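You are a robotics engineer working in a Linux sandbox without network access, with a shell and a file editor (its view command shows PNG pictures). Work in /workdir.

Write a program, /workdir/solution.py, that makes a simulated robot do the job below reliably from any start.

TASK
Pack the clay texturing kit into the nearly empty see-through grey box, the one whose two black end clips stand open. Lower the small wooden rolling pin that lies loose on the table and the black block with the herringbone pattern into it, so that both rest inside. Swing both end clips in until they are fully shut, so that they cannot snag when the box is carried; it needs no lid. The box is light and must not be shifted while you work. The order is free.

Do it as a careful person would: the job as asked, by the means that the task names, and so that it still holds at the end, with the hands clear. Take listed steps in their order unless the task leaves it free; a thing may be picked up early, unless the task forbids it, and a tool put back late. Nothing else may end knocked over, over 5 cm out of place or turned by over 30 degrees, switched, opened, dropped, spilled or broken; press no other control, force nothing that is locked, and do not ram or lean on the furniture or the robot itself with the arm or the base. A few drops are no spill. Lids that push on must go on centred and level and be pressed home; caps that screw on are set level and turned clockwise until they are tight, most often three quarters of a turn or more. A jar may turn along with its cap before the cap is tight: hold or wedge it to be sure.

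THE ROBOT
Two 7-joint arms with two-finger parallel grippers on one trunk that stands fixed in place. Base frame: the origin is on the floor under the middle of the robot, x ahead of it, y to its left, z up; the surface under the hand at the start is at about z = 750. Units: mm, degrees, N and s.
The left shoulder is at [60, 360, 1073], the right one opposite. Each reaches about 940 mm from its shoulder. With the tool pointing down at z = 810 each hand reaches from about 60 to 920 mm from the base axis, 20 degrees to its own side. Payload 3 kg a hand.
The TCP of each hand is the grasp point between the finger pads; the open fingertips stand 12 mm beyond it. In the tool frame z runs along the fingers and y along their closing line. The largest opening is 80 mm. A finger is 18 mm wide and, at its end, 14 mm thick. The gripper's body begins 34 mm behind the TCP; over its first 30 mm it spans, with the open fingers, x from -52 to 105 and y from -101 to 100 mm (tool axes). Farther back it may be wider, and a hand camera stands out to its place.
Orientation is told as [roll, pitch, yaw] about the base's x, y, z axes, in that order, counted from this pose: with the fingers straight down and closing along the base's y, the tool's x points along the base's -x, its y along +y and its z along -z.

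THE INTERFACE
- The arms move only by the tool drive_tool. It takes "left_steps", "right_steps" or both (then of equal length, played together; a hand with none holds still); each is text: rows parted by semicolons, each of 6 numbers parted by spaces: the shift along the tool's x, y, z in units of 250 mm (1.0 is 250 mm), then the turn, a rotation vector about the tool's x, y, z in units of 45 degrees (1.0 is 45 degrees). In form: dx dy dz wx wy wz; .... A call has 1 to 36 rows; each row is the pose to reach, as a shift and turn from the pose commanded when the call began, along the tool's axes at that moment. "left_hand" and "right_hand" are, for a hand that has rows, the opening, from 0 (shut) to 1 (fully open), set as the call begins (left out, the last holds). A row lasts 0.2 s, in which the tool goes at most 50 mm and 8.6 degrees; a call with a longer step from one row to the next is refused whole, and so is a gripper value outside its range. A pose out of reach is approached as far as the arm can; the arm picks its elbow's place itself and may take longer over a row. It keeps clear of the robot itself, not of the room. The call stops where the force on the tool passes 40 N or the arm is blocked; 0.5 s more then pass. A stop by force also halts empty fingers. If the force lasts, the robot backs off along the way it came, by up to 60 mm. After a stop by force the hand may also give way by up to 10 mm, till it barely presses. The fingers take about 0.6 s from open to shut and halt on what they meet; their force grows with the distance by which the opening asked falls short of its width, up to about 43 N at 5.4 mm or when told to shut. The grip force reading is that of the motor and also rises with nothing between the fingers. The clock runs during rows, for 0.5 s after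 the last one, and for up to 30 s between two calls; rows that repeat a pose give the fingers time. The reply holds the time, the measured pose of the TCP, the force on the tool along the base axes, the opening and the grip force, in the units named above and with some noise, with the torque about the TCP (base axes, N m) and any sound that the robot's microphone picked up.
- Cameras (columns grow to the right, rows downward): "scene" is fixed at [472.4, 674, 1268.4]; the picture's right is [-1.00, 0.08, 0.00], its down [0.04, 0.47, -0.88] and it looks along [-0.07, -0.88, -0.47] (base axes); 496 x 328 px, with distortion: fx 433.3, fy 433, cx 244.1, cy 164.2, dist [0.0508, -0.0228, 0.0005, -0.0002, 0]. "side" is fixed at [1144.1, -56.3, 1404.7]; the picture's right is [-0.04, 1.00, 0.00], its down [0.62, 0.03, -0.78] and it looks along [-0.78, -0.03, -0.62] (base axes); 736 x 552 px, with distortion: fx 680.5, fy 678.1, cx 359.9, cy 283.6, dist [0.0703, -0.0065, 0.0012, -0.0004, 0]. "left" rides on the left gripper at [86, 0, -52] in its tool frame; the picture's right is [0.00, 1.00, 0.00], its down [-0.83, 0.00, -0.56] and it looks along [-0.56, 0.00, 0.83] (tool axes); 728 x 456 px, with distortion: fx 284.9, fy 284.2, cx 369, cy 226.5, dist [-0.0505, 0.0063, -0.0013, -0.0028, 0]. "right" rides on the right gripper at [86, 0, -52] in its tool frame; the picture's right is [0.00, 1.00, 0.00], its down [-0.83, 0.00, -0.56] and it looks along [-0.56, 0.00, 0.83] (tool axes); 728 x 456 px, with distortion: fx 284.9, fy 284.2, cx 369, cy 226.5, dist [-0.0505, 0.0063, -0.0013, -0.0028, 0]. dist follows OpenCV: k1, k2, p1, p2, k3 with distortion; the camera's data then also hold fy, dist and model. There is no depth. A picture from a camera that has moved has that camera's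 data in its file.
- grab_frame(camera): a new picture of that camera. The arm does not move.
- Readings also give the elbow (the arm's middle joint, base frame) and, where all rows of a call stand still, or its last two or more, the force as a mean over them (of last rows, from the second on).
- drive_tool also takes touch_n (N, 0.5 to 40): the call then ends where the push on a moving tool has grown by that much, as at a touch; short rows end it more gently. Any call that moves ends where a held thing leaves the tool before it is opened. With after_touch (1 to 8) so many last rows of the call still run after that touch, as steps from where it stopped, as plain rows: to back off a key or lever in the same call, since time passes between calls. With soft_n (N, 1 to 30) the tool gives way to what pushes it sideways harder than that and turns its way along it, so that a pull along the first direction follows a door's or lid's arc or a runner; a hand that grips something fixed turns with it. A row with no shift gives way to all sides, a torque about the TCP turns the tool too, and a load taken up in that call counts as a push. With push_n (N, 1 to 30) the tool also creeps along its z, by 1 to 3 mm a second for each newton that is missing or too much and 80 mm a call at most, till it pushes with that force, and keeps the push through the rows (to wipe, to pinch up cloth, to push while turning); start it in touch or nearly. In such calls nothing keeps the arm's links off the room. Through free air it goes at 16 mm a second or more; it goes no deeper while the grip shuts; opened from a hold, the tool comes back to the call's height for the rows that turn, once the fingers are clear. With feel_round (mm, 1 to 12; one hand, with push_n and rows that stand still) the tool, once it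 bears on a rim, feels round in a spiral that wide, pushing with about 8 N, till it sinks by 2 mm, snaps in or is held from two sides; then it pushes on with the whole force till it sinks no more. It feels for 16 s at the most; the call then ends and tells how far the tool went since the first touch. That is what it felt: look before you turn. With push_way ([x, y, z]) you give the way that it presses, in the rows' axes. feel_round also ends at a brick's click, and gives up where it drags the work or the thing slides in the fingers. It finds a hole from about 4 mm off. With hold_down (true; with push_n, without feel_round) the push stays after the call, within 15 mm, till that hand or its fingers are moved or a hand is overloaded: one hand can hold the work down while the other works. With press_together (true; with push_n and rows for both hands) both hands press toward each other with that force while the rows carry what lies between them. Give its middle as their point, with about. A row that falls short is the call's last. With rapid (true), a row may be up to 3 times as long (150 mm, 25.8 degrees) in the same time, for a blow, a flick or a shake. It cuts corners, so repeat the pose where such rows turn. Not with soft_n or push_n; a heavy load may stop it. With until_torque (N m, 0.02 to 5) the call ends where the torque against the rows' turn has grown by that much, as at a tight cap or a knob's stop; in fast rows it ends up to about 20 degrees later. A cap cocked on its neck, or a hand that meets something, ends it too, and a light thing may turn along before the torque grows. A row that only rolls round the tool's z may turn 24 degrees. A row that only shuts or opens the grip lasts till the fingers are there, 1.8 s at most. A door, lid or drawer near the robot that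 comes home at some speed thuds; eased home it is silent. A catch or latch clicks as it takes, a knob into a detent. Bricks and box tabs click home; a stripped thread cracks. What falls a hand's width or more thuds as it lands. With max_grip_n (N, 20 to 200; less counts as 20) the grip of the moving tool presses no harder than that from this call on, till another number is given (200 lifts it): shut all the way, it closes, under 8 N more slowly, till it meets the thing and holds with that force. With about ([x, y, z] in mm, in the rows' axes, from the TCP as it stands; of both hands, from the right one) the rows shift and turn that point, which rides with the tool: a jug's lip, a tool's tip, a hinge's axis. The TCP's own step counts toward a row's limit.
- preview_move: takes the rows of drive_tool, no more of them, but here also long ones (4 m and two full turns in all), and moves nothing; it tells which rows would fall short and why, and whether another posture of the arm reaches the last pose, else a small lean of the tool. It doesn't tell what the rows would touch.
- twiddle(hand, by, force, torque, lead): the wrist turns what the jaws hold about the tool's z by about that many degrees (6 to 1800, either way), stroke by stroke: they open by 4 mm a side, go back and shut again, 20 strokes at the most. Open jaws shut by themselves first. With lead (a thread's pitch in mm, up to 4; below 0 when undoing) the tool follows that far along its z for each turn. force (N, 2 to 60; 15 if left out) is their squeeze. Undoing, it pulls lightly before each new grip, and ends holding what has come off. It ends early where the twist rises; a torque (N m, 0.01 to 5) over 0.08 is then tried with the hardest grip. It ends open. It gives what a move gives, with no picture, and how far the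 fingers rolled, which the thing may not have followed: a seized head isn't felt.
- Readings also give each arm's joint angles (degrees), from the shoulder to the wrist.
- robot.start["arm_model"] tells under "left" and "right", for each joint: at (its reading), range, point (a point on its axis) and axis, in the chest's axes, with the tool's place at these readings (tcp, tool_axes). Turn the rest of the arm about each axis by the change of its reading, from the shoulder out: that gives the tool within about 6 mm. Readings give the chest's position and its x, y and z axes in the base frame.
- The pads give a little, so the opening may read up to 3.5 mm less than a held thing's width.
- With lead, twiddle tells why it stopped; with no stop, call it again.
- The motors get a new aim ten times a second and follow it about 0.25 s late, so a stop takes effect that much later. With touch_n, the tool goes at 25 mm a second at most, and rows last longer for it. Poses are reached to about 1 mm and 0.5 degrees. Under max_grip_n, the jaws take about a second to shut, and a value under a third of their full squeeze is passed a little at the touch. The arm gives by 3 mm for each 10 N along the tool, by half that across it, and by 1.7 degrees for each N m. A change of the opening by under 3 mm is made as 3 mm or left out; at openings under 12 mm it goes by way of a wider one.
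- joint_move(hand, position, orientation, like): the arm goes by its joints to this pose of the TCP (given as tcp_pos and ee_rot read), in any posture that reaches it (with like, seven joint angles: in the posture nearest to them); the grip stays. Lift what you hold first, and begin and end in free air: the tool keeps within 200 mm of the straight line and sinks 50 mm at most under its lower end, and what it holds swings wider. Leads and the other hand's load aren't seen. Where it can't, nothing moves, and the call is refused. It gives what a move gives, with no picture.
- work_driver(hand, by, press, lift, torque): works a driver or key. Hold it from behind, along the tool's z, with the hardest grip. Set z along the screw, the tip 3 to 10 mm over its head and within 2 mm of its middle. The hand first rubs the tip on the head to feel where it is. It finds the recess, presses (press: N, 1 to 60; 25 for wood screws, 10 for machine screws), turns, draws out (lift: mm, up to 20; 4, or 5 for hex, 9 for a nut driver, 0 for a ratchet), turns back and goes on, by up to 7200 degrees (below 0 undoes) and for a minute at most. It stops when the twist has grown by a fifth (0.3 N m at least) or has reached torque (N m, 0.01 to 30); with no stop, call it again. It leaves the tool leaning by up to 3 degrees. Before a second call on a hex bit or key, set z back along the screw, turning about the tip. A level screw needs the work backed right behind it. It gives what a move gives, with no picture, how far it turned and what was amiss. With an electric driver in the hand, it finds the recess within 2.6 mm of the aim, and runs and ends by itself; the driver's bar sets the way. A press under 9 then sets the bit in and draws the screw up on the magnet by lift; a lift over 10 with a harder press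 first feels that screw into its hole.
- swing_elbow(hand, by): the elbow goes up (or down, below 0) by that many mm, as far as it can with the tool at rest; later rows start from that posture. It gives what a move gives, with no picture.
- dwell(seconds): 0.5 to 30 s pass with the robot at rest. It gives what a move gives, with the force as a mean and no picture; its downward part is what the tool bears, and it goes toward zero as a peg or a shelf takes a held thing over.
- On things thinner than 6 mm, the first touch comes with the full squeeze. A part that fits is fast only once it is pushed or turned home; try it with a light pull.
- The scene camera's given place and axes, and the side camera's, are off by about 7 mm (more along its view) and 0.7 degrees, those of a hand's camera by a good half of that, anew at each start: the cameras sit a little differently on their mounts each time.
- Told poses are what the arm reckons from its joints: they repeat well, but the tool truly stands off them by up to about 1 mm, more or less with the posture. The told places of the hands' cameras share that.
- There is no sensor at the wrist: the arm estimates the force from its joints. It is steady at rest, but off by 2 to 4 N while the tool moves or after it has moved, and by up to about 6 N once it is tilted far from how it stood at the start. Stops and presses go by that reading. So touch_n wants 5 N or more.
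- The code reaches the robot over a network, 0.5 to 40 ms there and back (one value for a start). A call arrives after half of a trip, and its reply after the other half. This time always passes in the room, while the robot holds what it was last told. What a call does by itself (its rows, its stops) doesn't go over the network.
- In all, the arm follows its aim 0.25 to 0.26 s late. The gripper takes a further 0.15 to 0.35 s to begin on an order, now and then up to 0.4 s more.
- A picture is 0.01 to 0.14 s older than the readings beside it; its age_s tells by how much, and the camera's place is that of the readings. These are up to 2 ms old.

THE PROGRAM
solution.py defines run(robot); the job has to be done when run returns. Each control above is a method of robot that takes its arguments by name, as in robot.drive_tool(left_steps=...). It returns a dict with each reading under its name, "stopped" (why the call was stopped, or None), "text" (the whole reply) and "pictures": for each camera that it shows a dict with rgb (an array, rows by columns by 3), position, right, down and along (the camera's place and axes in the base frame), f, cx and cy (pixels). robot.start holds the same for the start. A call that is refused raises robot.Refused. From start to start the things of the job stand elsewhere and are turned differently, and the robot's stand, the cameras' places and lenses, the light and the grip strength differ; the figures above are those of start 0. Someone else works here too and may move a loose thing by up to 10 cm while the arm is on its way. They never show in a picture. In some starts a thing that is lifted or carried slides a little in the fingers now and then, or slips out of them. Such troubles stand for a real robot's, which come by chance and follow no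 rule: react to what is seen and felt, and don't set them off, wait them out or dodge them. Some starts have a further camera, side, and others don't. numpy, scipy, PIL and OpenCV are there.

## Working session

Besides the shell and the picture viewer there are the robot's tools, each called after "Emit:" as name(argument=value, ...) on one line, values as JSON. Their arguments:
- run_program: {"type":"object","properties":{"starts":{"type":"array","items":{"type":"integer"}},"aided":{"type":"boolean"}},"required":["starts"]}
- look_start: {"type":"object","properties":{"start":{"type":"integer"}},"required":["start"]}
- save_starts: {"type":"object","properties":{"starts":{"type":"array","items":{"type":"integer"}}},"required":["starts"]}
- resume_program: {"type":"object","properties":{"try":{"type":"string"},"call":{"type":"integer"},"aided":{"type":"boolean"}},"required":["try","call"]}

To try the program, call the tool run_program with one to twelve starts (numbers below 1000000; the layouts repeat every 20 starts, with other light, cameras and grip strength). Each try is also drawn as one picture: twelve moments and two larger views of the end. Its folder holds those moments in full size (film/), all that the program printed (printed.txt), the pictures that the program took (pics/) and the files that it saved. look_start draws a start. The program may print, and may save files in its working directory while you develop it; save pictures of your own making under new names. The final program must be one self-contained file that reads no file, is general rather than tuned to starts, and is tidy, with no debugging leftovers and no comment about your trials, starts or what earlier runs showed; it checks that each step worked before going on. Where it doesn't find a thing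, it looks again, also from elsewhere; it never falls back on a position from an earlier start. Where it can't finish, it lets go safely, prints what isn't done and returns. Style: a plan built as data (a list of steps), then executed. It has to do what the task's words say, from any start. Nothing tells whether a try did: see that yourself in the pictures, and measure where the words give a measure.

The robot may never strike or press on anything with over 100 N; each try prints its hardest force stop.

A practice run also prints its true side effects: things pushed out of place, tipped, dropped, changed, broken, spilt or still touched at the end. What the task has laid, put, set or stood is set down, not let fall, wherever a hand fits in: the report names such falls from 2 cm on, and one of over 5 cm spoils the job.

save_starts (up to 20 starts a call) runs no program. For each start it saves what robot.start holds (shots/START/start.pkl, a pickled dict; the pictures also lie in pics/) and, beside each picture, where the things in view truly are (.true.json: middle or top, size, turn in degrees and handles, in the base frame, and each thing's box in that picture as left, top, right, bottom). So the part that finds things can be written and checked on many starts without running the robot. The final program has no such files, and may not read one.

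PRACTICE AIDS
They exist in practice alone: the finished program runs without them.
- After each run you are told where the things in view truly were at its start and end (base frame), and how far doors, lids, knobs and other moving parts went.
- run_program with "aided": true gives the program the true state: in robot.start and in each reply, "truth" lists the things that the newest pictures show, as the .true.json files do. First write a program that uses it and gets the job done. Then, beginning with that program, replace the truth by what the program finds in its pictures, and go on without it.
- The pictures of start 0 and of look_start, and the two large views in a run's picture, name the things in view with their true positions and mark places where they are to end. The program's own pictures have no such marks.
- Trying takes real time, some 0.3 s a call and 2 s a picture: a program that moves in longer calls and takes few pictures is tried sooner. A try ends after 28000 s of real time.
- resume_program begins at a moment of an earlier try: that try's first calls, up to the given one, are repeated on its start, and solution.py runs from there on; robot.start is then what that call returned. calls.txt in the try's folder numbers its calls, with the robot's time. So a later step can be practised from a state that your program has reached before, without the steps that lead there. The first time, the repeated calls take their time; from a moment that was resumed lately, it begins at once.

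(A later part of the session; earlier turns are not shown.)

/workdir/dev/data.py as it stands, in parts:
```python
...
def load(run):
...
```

View /workdir/pics/m.png

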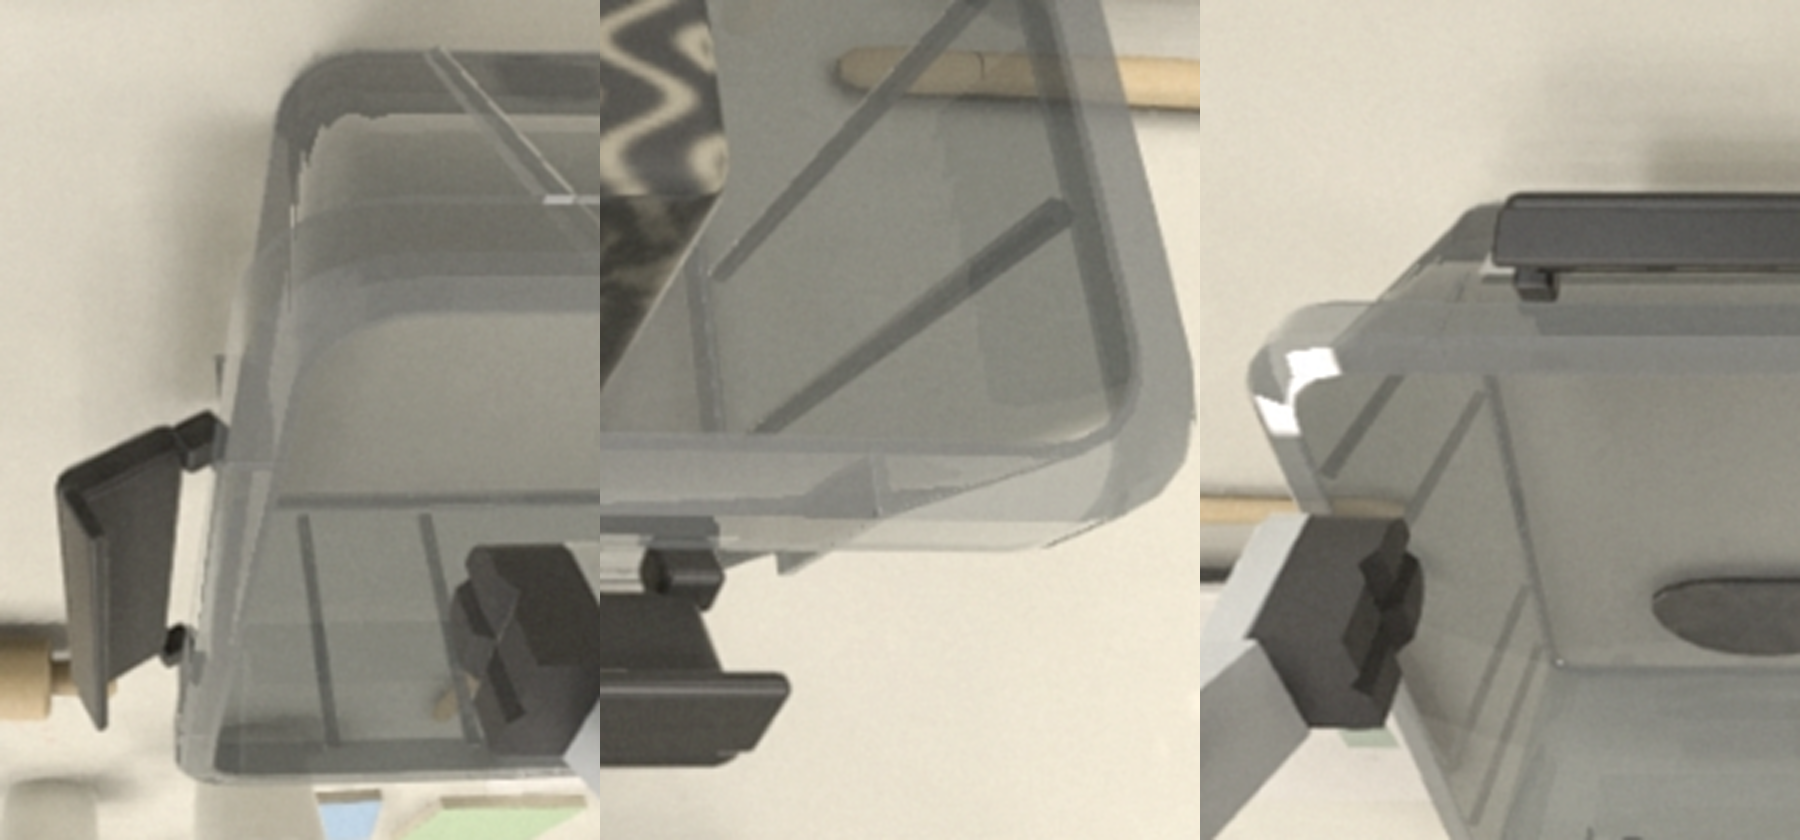

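```bash
cd /workdir && ls -la . dev runs && cat dev/e4.py
```

```text
.:
total 44
drwxr-xr-x  7 agent agent 4096 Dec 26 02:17 .
drwxr-xr-x 22 root  root  4096 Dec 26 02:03 ..
drwxr-xr-x  2 agent agent 4096 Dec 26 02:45 dev
-rw-r--r--  1 agent agent  612 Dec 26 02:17 mont.py
drwxr-xr-x  2 agent agent 4096 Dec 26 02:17 pics
drwxr-xr-x 11 agent agent 4096 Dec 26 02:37 runs
drwxr-xr-x 22 agent agent 4096 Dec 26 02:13 shots
-rw-r--r--  1 agent agent 6058 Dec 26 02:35 solution.py
drwxr-xr-x  3 agent agent 4096 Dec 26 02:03 start0
-rw-r--r--  1 agent agent  590 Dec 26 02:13 summ.py

dev:
total 64
drwxr-xr-x 2 agent agent 4096 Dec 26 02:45 .
drwxr-xr-x 7 agent agent 4096 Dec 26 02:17 ..
-rw-r--r-- 1 agent agent  496 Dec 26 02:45 data.py
-rw-r--r-- 1 agent agent 1034 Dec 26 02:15 e1.py
-rw-r--r-- 1 agent agent 2812 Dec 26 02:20 e2.py
-rw-r--r-- 1 agent agent 1005 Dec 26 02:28 e3.py
-rw-r--r-- 1 agent agent 6058 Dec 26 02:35 e4.py
-rw-r--r-- 1 agent agent 2710 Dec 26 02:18 geo.py
-rw-r--r-- 1 agent agent 2317 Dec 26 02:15 lib.py
-rw-r--r-- 1 agent agent  955 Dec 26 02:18 t1.py
-rw-r--r-- 1 agent agent 2271 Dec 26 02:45 t2.py
-rw-r--r-- 1 agent agent 7211 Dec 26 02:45 vis.py
-rw-r--r-- 1 agent agent  196 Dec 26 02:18 x0.pkl
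-rw-r--r-- 1 agent agent  783 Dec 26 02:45 xbox.pkl

runs:
total 44
drwxr-xr-x 11 agent agent 4096 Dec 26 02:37 .
drwxr-xr-x  7 agent agent 4096 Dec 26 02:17 ..
drwxr-xr-x  4 agent agent 4096 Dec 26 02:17 002_start0
drwxr-xr-x  4 agent agent 4096 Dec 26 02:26 003_start0
drwxr-xr-x  4 agent agent 4096 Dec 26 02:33 004_start0
drwxr-xr-x  4 agent agent 4096 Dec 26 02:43 005_start1
drwxr-xr-x  4 agent agent 4096 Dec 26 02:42 005_start16
drwxr-xr-x  4 agent agent 4096 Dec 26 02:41 005_start18
drwxr-xr-x  4 agent agent 4096 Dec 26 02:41 005_start2
drwxr-xr-x  4 agent agent 4096 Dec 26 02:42 005_start4
drwxr-xr-x  4 agent agent 4096 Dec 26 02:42 005_start8
import math, pickle
import numpy as np
from scipy.spatial.transform import Rotation as Rot
DOWN = np.diag([-1.0, 1.0, -1.0])
def axes(pose):
    return Rot.from_euler('ZYX', pose[3:], degrees=True).as_matrix() @ DOWN
LOG = []
class Hand:
    def __init__(s, robot, side):
        s.robot, s.side = robot, side
        s.sign = 1 if side == 'left' else -1
        s.shoulder = np.array([60, 360 * s.sign, 1073.])
        s.read(robot.start); s.aim = s.pose.copy()
    def read(s, r, yaw=0):
        e = r[s.side + '_ee_rot']
        s.pose = np.r_[r[s.side + '_tcp_pos'], yaw + (e[2] - yaw + 180) % 360 - 180, e[1], e[0]]
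        s.open = r[s.side + '_opening']; s.f = r[s.side + '_ft_force']
    def text(s, poses):
        R = axes(s.aim)
        return '; '.join(' '.join('%.5f' % v for v in np.r_[R.T @ (p[:3] - s.aim[:3]) / 250, Rot.from_matrix(R.T @ axes(p)).as_rotvec(degrees=True) / 45]) for p in poses)
    def path(s, goals, step, turn):
        out = []; a = s.aim
        for b in goals:
            b = np.array(b, float)
            n = max(1, math.ceil(np.linalg.norm(b[:3] - a[:3]) / step), math.ceil(np.abs(b[3:] - a[3:]).sum() / turn))
            out += [a + (b - a) * (i + 1) / n for i in range(n)]; a = b
        return out
    def can(s, *goals):
        r = s.robot.preview_move(**{s.side + '_steps': s.text(s.path(goals, 400, 60))})
        k = s.side + ' hand would fall short'
        if k in r: print('   cannot', np.round(goals[-1]), r[k])
        return k not in r
    def go(s, *goals, opening=None, step=45, hold=1, **kw):
        P = s.path(goals or [s.aim], step, 8); P += [P[-1]] * hold
        while P:
            part, P = P[:36], P[36:]
            a = {s.side + '_steps': s.text(part)}
            if opening is not None: a[s.side + '_hand'] = opening / 80; opening = None
            r = s.robot.drive_tool(**a, **kw)
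            s.read(r, part[-1][3])
            s.aim = s.pose.copy() if r['stopped'] else part[-1]
            print('%.1f' % r['clock'], s.side, part[-1].round(1), 'err', (s.pose - part[-1]).round(1), s.f, s.open, r[s.side + '_finger_force'], r['stopped'] or '', r.get('heard', ''))
            if r['stopped']: break
        return r
    def look(s, tag):
        r = s.robot.grab_frame(camera=s.side)
        T = {t['name']: t for t in r['truth']}
        LOG.append(dict(tag=tag, side=s.side, pose=s.pose, open=s.open, truth=T))
        print('   T', tag, [(n[-6:], t['centre'], t.get('yaw', t.get('now')), t.get('tilt')) for n, t in T.items() if n in NAMES])
        return T
NAMES = ('spares box', 'thick wooden roller', 'black pattern block')
def campose(cam, yaw, tilt):
    p = np.r_[0, 0, 0, yaw, tilt, 0.]
    p[:3] = cam - axes(p) @ [86, 0, -52]
    return p
def run(robot):
    try: job(robot)
    finally: pickle.dump(LOG, open('log.pkl', 'wb'))
def job(robot):
    R, L = Hand(robot, 'right'), Hand(robot, 'left')
    for h in (R, L):
        h.go(campose([520, 230 * h.sign, 1220], 0, 18)); T = h.look('survey')
    c = np.array(T['spares box']['centre'], float)
    park = lambda h: [420, 400 * h.sign, 1100, 0, 0, 0]
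    R.go(park(R))
    for h in (L, R):
        for off, z, yaw, tilt in (((-40, 40), 1080, 60, 25), ((-90, 30), 1040, 0, 0), ((0, 60), 1100, -80, 15), ((20, 30), 1090, -170, 25)):
            p = campose([c[0] + off[0], c[1] + h.sign * off[1], z], yaw * h.sign, tilt)
            if h.can(p): h.go(p); h.look('box')
        if h is L: h.go(park(h))
    for name, width, grip, off, slot in (('thick wooden roller', 55, 772, 30, 10), ('black pattern block', 80, 808, 0, -55)):
        for attempt in range(3):
            R.go(campose([560, -230, 1200], 0, 18), opening=80); T = R.look('find')
            for k in range(3):
                t = T[name]; p = np.array(t['centre'], float)
                yaw = -90 + (t['yaw'] + 180) % 180 - 90
                u = np.array([math.cos(math.radians(yaw)), math.sin(math.radians(yaw)), 0])
                g = np.r_[(p + off * u)[:2], grip, yaw, 0, 0]
                up = lambda q, z: np.r_[q[:2], z, q[3:]]
                if not R.can(up(g, 880), g):
                    g[5] = 6
                    if not R.can(up(g, 880), g): g[5] = -6; R.can(up(g, 880), g)
                R.go(up(g, 880), opening=width); T = R.look('hover')
                if np.linalg.norm(np.array(T[name]['centre']) - p) < 2: break
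            R.go(up(g, grip + 30)); R.look('near'); R.go(g, step=5, touch_n=8); T = R.look('at')
            if np.linalg.norm(np.array(T[name]['centre']) - p) > 4:
                R.go(up(g, 900)); continue
            R.go(opening=0, hold=5); R.look('gripped')
            z = grip + 108
            R.go(up(g, z), step=25); R.look('lifted')
            q = np.array([c[0] + off, c[1] + slot, z, 0, 0, 0])
            if not R.can(q, up(q, grip)): q = np.array([c[0] - off, c[1] + slot, z, 180, 0, 0]); R.can(q, up(q, grip))
            R.go(q, step=30); R.look('over')
            if R.open < 20: continue
            R.go(up(q, grip + 30), step=15); R.look('inside')
            R.go(up(q, grip - 3), step=3, touch_n=6); R.look('down')
            R.go(opening=min(80, width - 9 if off else 80), hold=4); R.look('open')
            R.go(up(R.aim, 920), step=20); R.look('left')
            R.go(campose([c[0] - 60, c[1] - 40, 1080], 0, 15)); R.look('check')
            break
    for h in (R, L):
        O = np.r_[0, 0, 0, 90 * h.sign, 45, 0]
        at = lambda out, up: np.r_[np.array([c[0], c[1] + h.sign * (137.5 + out), 814 + up]) - axes(O) @ [9, 0, 12], O[3:]]
        h.can(at(40, 100), at(40, 0), at(5, 20))
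        h.go(at(40, 100), opening=0); h.look('clip hover')
        h.go(at(40, 0), at(26, 0), step=20); h.look('clip near')
        h.go(at(19, 9), at(15, 14.5), at(13, 18), step=3); h.look('clip mid')
        for out in np.arange(12, 5, -1):
            if h.go(at(out, 19.5)).get('heard'): break
        print('click at', out)
        h.go(at(30, 25), at(40, 100), step=20); h.look('clip done')
        h.go(park(h))
    R.go(campose([c[0] - 60, c[1] - 40, 1080], 0, 15)); R.look('final')
```

```bash
cd /workdir && cat dev/vis.py dev/data.py dev/t2.py mont.py
```

```text
import math

import cv2
import numpy as np
from scipy.spatial.transform import Rotation

# A pose is [x, y, z, yaw, pitch, roll] in the base frame (mm, degrees).


def turn(pose):
    """The rotation matrix of a pose."""
    return Rotation.from_euler("ZYX", pose[3:], degrees=True).as_matrix()


def to_world(pose, points):
    return np.asarray(points, float) @ turn(pose).T + pose[:3]


def to_local(pose, points):
    return (np.asarray(points, float) - pose[:3]) @ turn(pose)


def cuboid(xs, ys, zs):
    return np.array([(x, y, z) for x in xs for y in ys for z in zs], float)


def rounded_cuboid(size, radius):
    """Points that span a cuboid with rounded edges about the origin."""
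    ways = cuboid((0, 1), (0, 1), (0, 1))[1:]
    corner = np.array(size) / 2 - radius + radius * ways / np.linalg.norm(ways, axis=1)[:, None]
    return np.vstack([corner * s for s in cuboid((-1, 1), (-1, 1), (-1, 1))])


def cylinder(x0, x1, radius):
    angles = np.radians(np.arange(0, 360, 15))
    return np.array([(x, radius * math.cos(a), radius * math.sin(a)) for x in (x0, x1) for a in angles])


def ring(half_x, half_y, radius, z):
    """A level rectangle with rounded corners."""
    angles = np.radians(np.linspace(0, 90, 5))
    corner = np.c_[half_x - radius + radius * np.cos(angles), half_y - radius + radius * np.sin(angles), np.full(5, z)]
    return np.vstack([corner * s for s in cuboid((-1, 1), (-1, 1), (1,))])


def finger_parts(opening):
    parts = []
    for side in (-1, 1):
        def slab(inner, outer, z, half=9):
            return cuboid((-half, half), side * (opening / 2 + np.array([inner, outer])), (z,))
        parts += [np.vstack([slab(0, 16, -12), slab(0, 16, 7)]),
                  np.vstack([slab(5, 16, 5), slab(10, 28, 22, 11), slab(0, 28, 40, 11)])]
    return parts


class View:
    """A hand camera's picture, with the means to project into it."""

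    def __init__(self, picture, mount, hand_pose, opening):
        self.rgb = picture["rgb"]
        self.mount = mount
        self.hand_pose = np.array(hand_pose)
        self.focal = np.array([picture["f"], picture.get("fy", picture["f"])])
        self.centre = np.array([picture["cx"], picture["cy"]])
        self.dist = np.array(picture.get("dist", np.zeros(5)), float)
        self.told_place = np.array(picture["position"], float)
        self.told_axes = Rotation.from_matrix(np.array([picture[k] for k in ("right", "down", "along")]).T).as_matrix()
        self.hidden = self.cover([to_world(self.hand_pose, p) for p in finger_parts(opening)], 7)
        smooth = cv2.GaussianBlur(self.rgb.astype(np.float32), (0, 0), 0.8) + 8
        self.light = smooth.mean(axis=2)
        self.blueness = np.log(smooth[..., 2] / smooth[..., 0])

    def frame(self):
        """The camera's place and axes, with the correction of its mount."""
        return (self.told_place + self.told_axes @ self.mount[:3],
                self.told_axes @ Rotation.from_rotvec(self.mount[3:], degrees=True).as_matrix())

    def flat(self, points):
        """Points as seen by an ideal camera of unit focal length."""
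        place, axes = self.frame()
        local = (points - place) @ axes
        return local[..., :2] / np.maximum(local[..., 2:], 5.0)

    def pixels(self, points):
        x, y = np.moveaxis(self.flat(points), -1, 0)
        k1, k2, p1, p2, k3 = self.dist
        rr = np.minimum(x * x + y * y, 3.0)
        gain = 1 + rr * (k1 + rr * (k2 + rr * k3))
        x, y = np.clip(x, -6, 6), np.clip(y, -6, 6)
        bent = np.stack([x * gain + 2 * p1 * x * y + p2 * (rr + 2 * x * x),
                         y * gain + 2 * p2 * x * y + p1 * (rr + 2 * y * y)], axis=-1)
        return bent * self.focal + self.centre

    def cover(self, parts, margin=0):
        """The mask of the pixels that convex parts cover."""
        mask = np.zeros(self.rgb.shape[:2], np.uint8)
        for part in parts:
            cv2.fillConvexPoly(mask, cv2.convexHull(self.pixels(part).round().astype(np.int32)), 1)
        return cv2.dilate(mask, np.ones((2 * margin + 1,) * 2, np.uint8)) > 0

    def scale(self, point):
        """Pixels per mm at a point."""
        place, axes = self.frame()
        return self.focal[0] / max((point - place) @ axes[:, 2], 40.0)


def sample(image, pixels, outside=np.nan):
    pixels = pixels.astype(np.float32)
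    return cv2.remap(image, pixels[..., 0], pixels[..., 1], cv2.INTER_LINEAR, borderMode=cv2.BORDER_CONSTANT, borderValue=outside)


def outline(view, parts, spacing=4.0):
    """Spots on the silhouette of convex parts: weights over the stacked points, and outward normals."""
    flats = [view.flat(p).astype(np.float32) for p in parts]
    hulls = [cv2.convexHull(f, returnPoints=False).ravel() for f in flats]
    points = np.vstack(parts)
    starts = np.cumsum([0] + [len(p) for p in parts])
    found = []
    for k, hull in enumerate(hulls):
        a, b = hull, np.roll(hull, -1)
        run = np.r_[0, np.cumsum(np.linalg.norm(flats[k][b] - flats[k][a], axis=1))] * view.focal[0]
        at = np.linspace(0, run[-1], int(np.clip(run[-1] / spacing, 8, 400)), endpoint=False)
        edge = np.searchsorted(run, at, "right") - 1
        t = (at - run[edge]) / (run[edge + 1] - run[edge])
        spots = np.c_[a[edge] + starts[k], b[edge] + starts[k], t]
        flat = view.flat(locate(points, spots))
        for m, other in enumerate(hulls):
            if m != k:
                free = [cv2.pointPolygonTest(flats[m][other], (float(u), float(v)), True) * view.focal[0] < -2 for u, v in flat]
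                spots, flat = spots[free], flat[free]
        found.append(spots)
    return np.vstack(found)


def locate(points, spots, ahead=0.0):
    a, b = points[spots[:, 0].astype(int)], points[spots[:, 1].astype(int)]
    return a + (b - a) * (spots[:, 2:] + ahead)


def edges(view, image, parts, reach, keep=None, hidden=None):
    """Looks across the silhouette for the step from the thing (low) to its ground (high)."""
    points = np.vstack(parts)
    spots = outline(view, parts)
    total = len(spots)
    if keep is not None:
        spots = spots[keep(spots)]
        total = len(spots)
    at = view.pixels(locate(points, spots))
    along = view.pixels(locate(points, spots, 0.02)) - at
    normal = np.c_[along[:, 1], -along[:, 0]] / (np.linalg.norm(along, axis=1)[:, None] + 1e-9)
    offsets = np.arange(-reach - 2, reach + 2.01, 0.5)
    lines = at[:, None] + normal[:, None] * offsets[:, None]
    profile = sample(np.where(view.hidden if hidden is None else view.hidden | hidden, np.float32("nan"), image), lines)
    rise = profile[:, 6:] - profile[:, :-6]
    offsets = offsets[3:-3]
    seen = np.isfinite(rise[:, np.abs(offsets) <= 2.5]).all(axis=1)
    rise = np.nan_to_num(rise[seen])
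    best = 1 + np.argmax((rise * (1 - 0.4 * (offsets / reach) ** 2))[:, 1:-1], axis=1)
    low, top, high = (rise[np.arange(len(best)), best + k] for k in (-1, 0, 1))
    offset = offsets[best] + 0.25 * np.clip((high - low) / np.maximum(2 * top - low - high, 1e-6), -1, 1)
    return dict(spots=spots[seen], normal=normal[seen], target=at[seen] + normal[seen] * offset[:, None],
                offset=offset, step=top, share=seen.sum() / max(total, 1))
import glob,json,pickle,cv2,numpy as np
from vis import *
def load(run):
    L=pickle.load(open(run+'/log.pkl','rb'))
    fs=[f for f in sorted(glob.glob(run+'/pics/*.png')) if '/000_' not in f]
    assert len(fs)==len(L),(len(fs),len(L))
    mounts={'left':np.zeros(6),'right':np.zeros(6)}
    for f,e in zip(fs,L):
        p=json.load(open(f[:-3]+'json')); p['rgb']=cv2.imread(f)[:,:,::-1].copy()
        e['view']=View(p,mounts[e['side']],e['pose'],e['open']); e['file']=f
    return L,mounts
from data import *
import sys
def boxparts(s):
    return [np.vstack([ring(99-s[0],135-s[0],s[4]-s[0],82),ring(99+s[5],135+s[6],s[4],82-s[1]),ring(99+s[5]+s[3],135+s[6]+s[3],s[4],82-s[2])])]
runs=[load(r) for r in sorted(glob.glob('/workdir/runs/005_*'))]
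S=[]
for k,(L,m) in enumerate(runs):
    for e in L:
        if e['tag'] in ('survey','box','find','check','clip hover','clip done','final','clip near') and 'spares box' in e['truth']:
            c=e['truth']['spares box']['centre']; S.append((k,e,np.array([c[0],c[1],750,0,0,0.])))
x=np.r_[2,2,10,0,14,0,0,np.zeros(12*len(runs))].astype(float)
def setx(x):
    for k,(L,m) in enumerate(runs):
        m['left'][:]=x[7+12*k:13+12*k]; m['right'][:]=x[13+12*k:19+12*k]
pr=np.r_[2,2,5,2,5,2,2,np.tile([3,3,3,.4,.4,.4],2*len(runs))]; x0=x.copy()
for reach in (10,6,4,3,3,3):
    setx(x); P=boxparts(x[:7]); E=[]
    for k,e,pose in S:
        v=e['view']
        keep=lambda sp:np.abs(locate(P[0],sp)[:,0])>62
        keep=lambda sp:(lambda q:(np.abs(q[:,0])>62)|(np.abs(q[:,1])<110))(locate(P[0],sp))
        d=edges(v,np.log(v.light),[to_world(pose,p) for p in P],reach,keep)
        ok=d['step']>0.12; E.append({a:(b[ok] if a!='share' else b) for a,b in d.items()})
    def res(x):
        setx(x); P=boxparts(x[:7])[0]
        return np.concatenate([((e['view'].pixels(locate(to_world(pose,P),d['spots']))-d['target'])*d['normal']).sum(1) for (k,e,pose),d in zip(S,E)])
    r=res(x); J=np.array([(res(x+np.eye(len(x))[i]*.01)-r)/.01 for i in range(len(x))]).T
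    dx=np.zeros(len(x))
    for it in range(6):
        w=0.1/(1+((r+J@dx)/(reach/4))**2)
        dx=-np.linalg.solve(J.T@(J*w[:,None])+np.diag(pr**-2.),J.T@(w*r)+(x-x0)/pr**2)
    x+=dx; print(reach,x[:7].round(2),np.median(np.abs(res(x))).round(2))
print(x[7:].reshape(-1,6).round(2))
pickle.dump(x,open('xbox.pkl','wb'))
ims=[]
for i in (0,2,3,4,5,8,10,13,15):
    (k,e,pose),d=S[i],E[i]; im=e['view'].rgb[:,:,::-1].copy(); im[e['view'].hidden]//=2
    for q in e['view'].pixels(locate(to_world(pose,boxparts(x[:7])[0]),d['spots'])): cv2.circle(im,tuple(q.round().astype(int)),1,(0,0,255),-1)
    ims.append(cv2.resize(im,None,fx=.8,fy=.8,interpolation=cv2.INTER_AREA))
cv2.imwrite('../pics/m.png',np.vstack([np.hstack(ims[i:i+3]) for i in (0,3,6)]))
import sys,cv2,numpy as np
out,cols,scale=sys.argv[1],int(sys.argv[2]),float(sys.argv[3])
ims=[cv2.imread(f) for f in sys.argv[4:]]
h=max(i.shape[0] for i in ims); w=max(i.shape[1] for i in ims)
T=[]
for f,i in zip(sys.argv[4:],ims):
    c=np.zeros((h,w,3),np.uint8); c[:i.shape[0],:i.shape[1]]=i
    c=cv2.resize(c,None,fx=scale,fy=scale,interpolation=cv2.INTER_AREA if scale<1 else cv2.INTER_CUBIC)
    cv2.putText(c,f.split('/')[-1][:-4],(4,18),0,0.6,(0,0,255),2); T.append(c)
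while len(T)%cols: T.append(np.zeros_like(T[0]))
cv2.imwrite(out,np.vstack([np.hstack(T[i:i+cols]) for i in range(0,len(T),cols)]))
```

```bash
cd /workdir && cd dev && cat > s1.py <<'E'
from data import *
L,m=load('/workdir/runs/005_start1')
for i,e in enumerate(L): print(i,e['tag'],e['side'],e['pose'].round(),e['file'].split('/')[-1])
print(L[0]['truth'].keys())
print(L[0]['truth']['spares box'])
E
python s1.py; ls ../shots/0 ../shots/0/pics; cd ..; python mont.py pics/m.png 3 0.8 $(ls runs/005_start1/pics/*.png | grep -v 000_ | head -12)
```

```text
0 survey right [ 586. -231. 1144.    0.   18.    0.] 002_right.png
1 survey left [ 585.  230. 1144.    0.   18.    0.] 004_left.png
2 box left [638. 139. 996.  60.  25.   0.] 009_left.png
3 box left [646.  80. 988.  -0.  -0.  -0.] 012_left.png
4 box left [ 662.   42. 1027.  -80.   15.    0.] 016_left.png
5 box left [ 615.   71. 1006. -170.   25.   -0.] 019_left.png
6 box right [638. -38. 996. -60.  25.  -0.] 024_right.png
7 box right [646.  20. 988.   0.   0.  -0.] 028_right.png
8 box right [ 662.   59. 1027.   80.   15.    0.] 031_right.png
9 box right [ 615.   29. 1006.  170.   25.    0.] 035_right.png
10 find right [ 626. -230. 1124.   -0.   18.    0.] 038_right.png
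11 hover right [ 840. -205.  880.  -90.   -0.    0.] 041_right.png
12 near right [ 840. -205.  802.  -90.   -0.    0.] 043_right.png
13 at right [ 840. -205.  772.  -90.   -0.    0.] 046_right.png
14 gripped right [ 840. -205.  772.  -90.   -0.    0.] 048_right.png
15 lifted right [ 840. -205.  880.  -90.   -0.    0.] 050_right.png
16 over right [680.  60. 880.  -0.   0.   0.] 054_right.png
17 inside right [680.  60. 802.  -0.   0.   0.] 056_right.png
18 down right [680.  60. 776.  -0.  -0.   0.] 058_right.png
19 open right [680.  60. 776.  -0.  -0.   0.] 061_right.png
20 left right [681.  60. 920.  -0.  -0.   0.] 063_right.png
21 check right [ 660.    9. 1008.    0.   15.    0.] 065_right.png
22 find right [ 628. -230. 1124.    0.   18.    0.] 068_right.png
23 hover right [ 671. -250.  880.  -90.   -0.   -0.] 071_right.png
24 near right [ 672. -250.  838.  -90.   -0.   -0.] 073_right.png
25 at right [ 671. -250.  808.  -90.   -0.   -0.] 076_right.png
26 gripped right [ 671. -250.  808.  -90.   -0.   -0.] 078_right.png
27 lifted right [ 672. -250.  916.  -90.   -0.   -0.] 080_right.png
28 over right [650.  -5. 916.  -0.   0.   0.] 084_right.png
29 inside right [650.  -6. 838.   0.   0.   0.] 086_right.png
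30 down right [651.  -5. 812.   0.   0.   0.] 088_right.png
31 open right [651.  -5. 812.   0.   0.   0.] 091_right.png
32 left right [651.  -6. 921.   0.   0.   0.] 093_right.png
33 check right [ 659.   10. 1008.   -0.   15.    0.] 095_right.png
34 clip hover right [ 650. -143.  916.  -90.   45.   -0.] 099_right.png
35 clip near right [ 650. -128.  816.  -90.   45.   -0.] 101_right.png
36 clip mid right [ 650. -115.  834.  -90.   45.   -0.] 103_right.png
37 clip done right [ 649. -142.  917.  -90.   45.   -0.] 109_right.png
38 clip hover left [648. 242. 915.  90.  45.   0.] 114_left.png
39 clip near left [648. 228. 815.  90.  45.   0.] 117_left.png
40 clip mid left [648. 214. 833.  90.  45.   0.] 119_left.png
41 clip done left [648. 242. 915.  90.  45.   0.] 125_left.png
42 final right [ 659.    9. 1007.   -0.   15.   -0.] 129_right.png
dict_keys(['thick wooden roller', 'spares box', 'black pattern block', 'spares box front clip', 'spares box back clip', 'black kidney rib'])
{'name': 'spares box', 'centre': [650.0, 50.0, 791.0], 'size': [198.0, 270.0, 82.0], 'yaw': 0.0, 'tilt': 0, 'foot_top_z': [750.0, 832.0]}
../shots/0:
pics
start.pkl

../shots/0/pics:
000_left.json
000_left.png
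000_left.true.json
000_right.json
000_right.png
000_right.true.json
000_scene.json
000_scene.png
000_scene.true.json
000_side.json
000_side.png
000_side.true.json
```

View /workdir/pics/m.png

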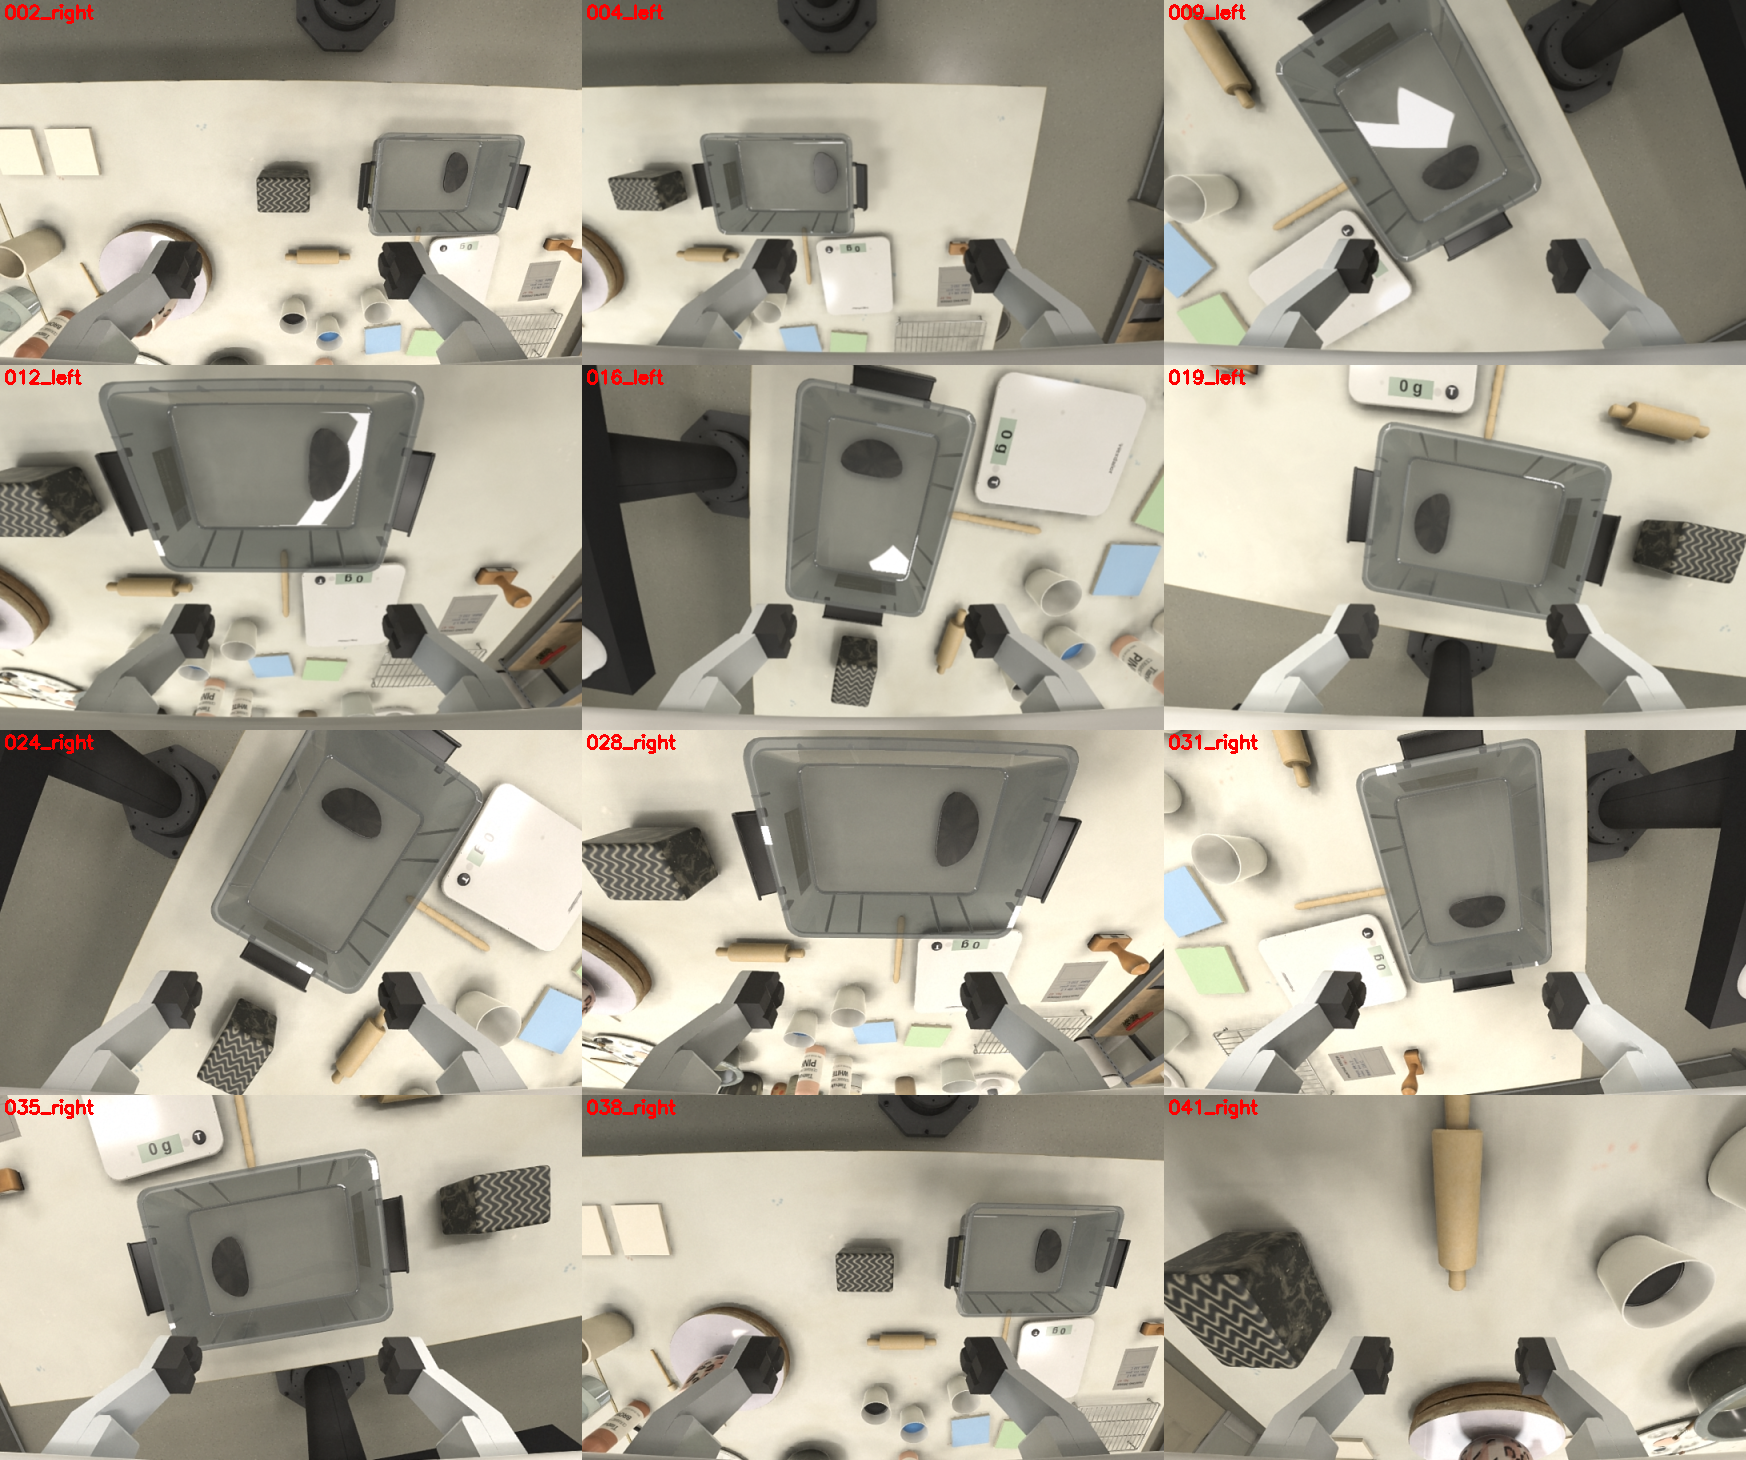

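```bash
cd /workdir/dev && sed -i "s/('survey','box','find','check','clip hover','clip done','final','clip near')/('survey','box','find','check','final')/" t2.py && time python t2.py; cd ..; python mont.py pics/m2.png 3 0.8 $(ls runs/005_start1/pics/*.png | grep -v 000_ | sed -n '13,24p')
```

```text
10 [ 2.34  2.46 14.03 -1.32 18.48  0.56  0.14] 0.64
6 [ 2.76  2.59 14.03 -1.68 17.73  0.43  0.14] 0.47
4 [ 2.74  2.63 13.03 -1.57 17.62  0.42  0.17] 0.4
3 [ 2.73  2.67 12.2  -1.15 17.62  0.38  0.16] 0.37
3 [ 2.73  2.74 12.01 -0.96 17.63  0.39  0.16] 0.37
3 [ 2.6   2.77 12.04 -0.89 17.64  0.39  0.16] 0.37
[[-9.900e-01  5.180e+00 -3.640e+00  9.000e-02 -9.000e-02 -3.400e-01]
 [ 2.020e+00  5.650e+00  2.610e+00 -1.600e-01  1.400e-01 -3.400e-01]
 [-1.900e-01 -1.710e+00  4.800e+00 -4.900e-01  1.400e-01  8.000e-02]
 [-9.300e-01 -5.600e-01  9.500e-01 -2.600e-01  6.000e-02  1.100e-01]
 [-5.600e-01 -2.370e+00 -6.800e-01  3.200e-01 -7.000e-02 -2.500e-01]
 [-7.300e-01 -3.290e+00  2.940e+00 -3.000e-02  1.000e-02  4.300e-01]
 [-2.960e+00 -5.890e+00  6.600e-01  1.900e-01 -2.400e-01  0.000e+00]
 [-1.730e+00 -3.190e+00 -4.400e+00 -9.000e-02 -3.900e-01 -8.000e-02]
 [ 7.200e-01  2.640e+00 -1.012e+01 -1.400e-01 -3.000e-01  6.600e-01]
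 [-9.500e-01  1.920e+00  7.790e+00 -1.000e-02 -3.700e-01  1.900e-01]
 [-1.640e+00 -4.050e+00  2.560e+00  1.600e-01 -2.600e-01  2.800e-01]
 [-6.390e+00 -1.500e+00  9.800e-01  4.000e-02  2.200e-01 -7.000e-02]]
real	0m8.347s
user	0m8.655s
sys	0m0.587s
```

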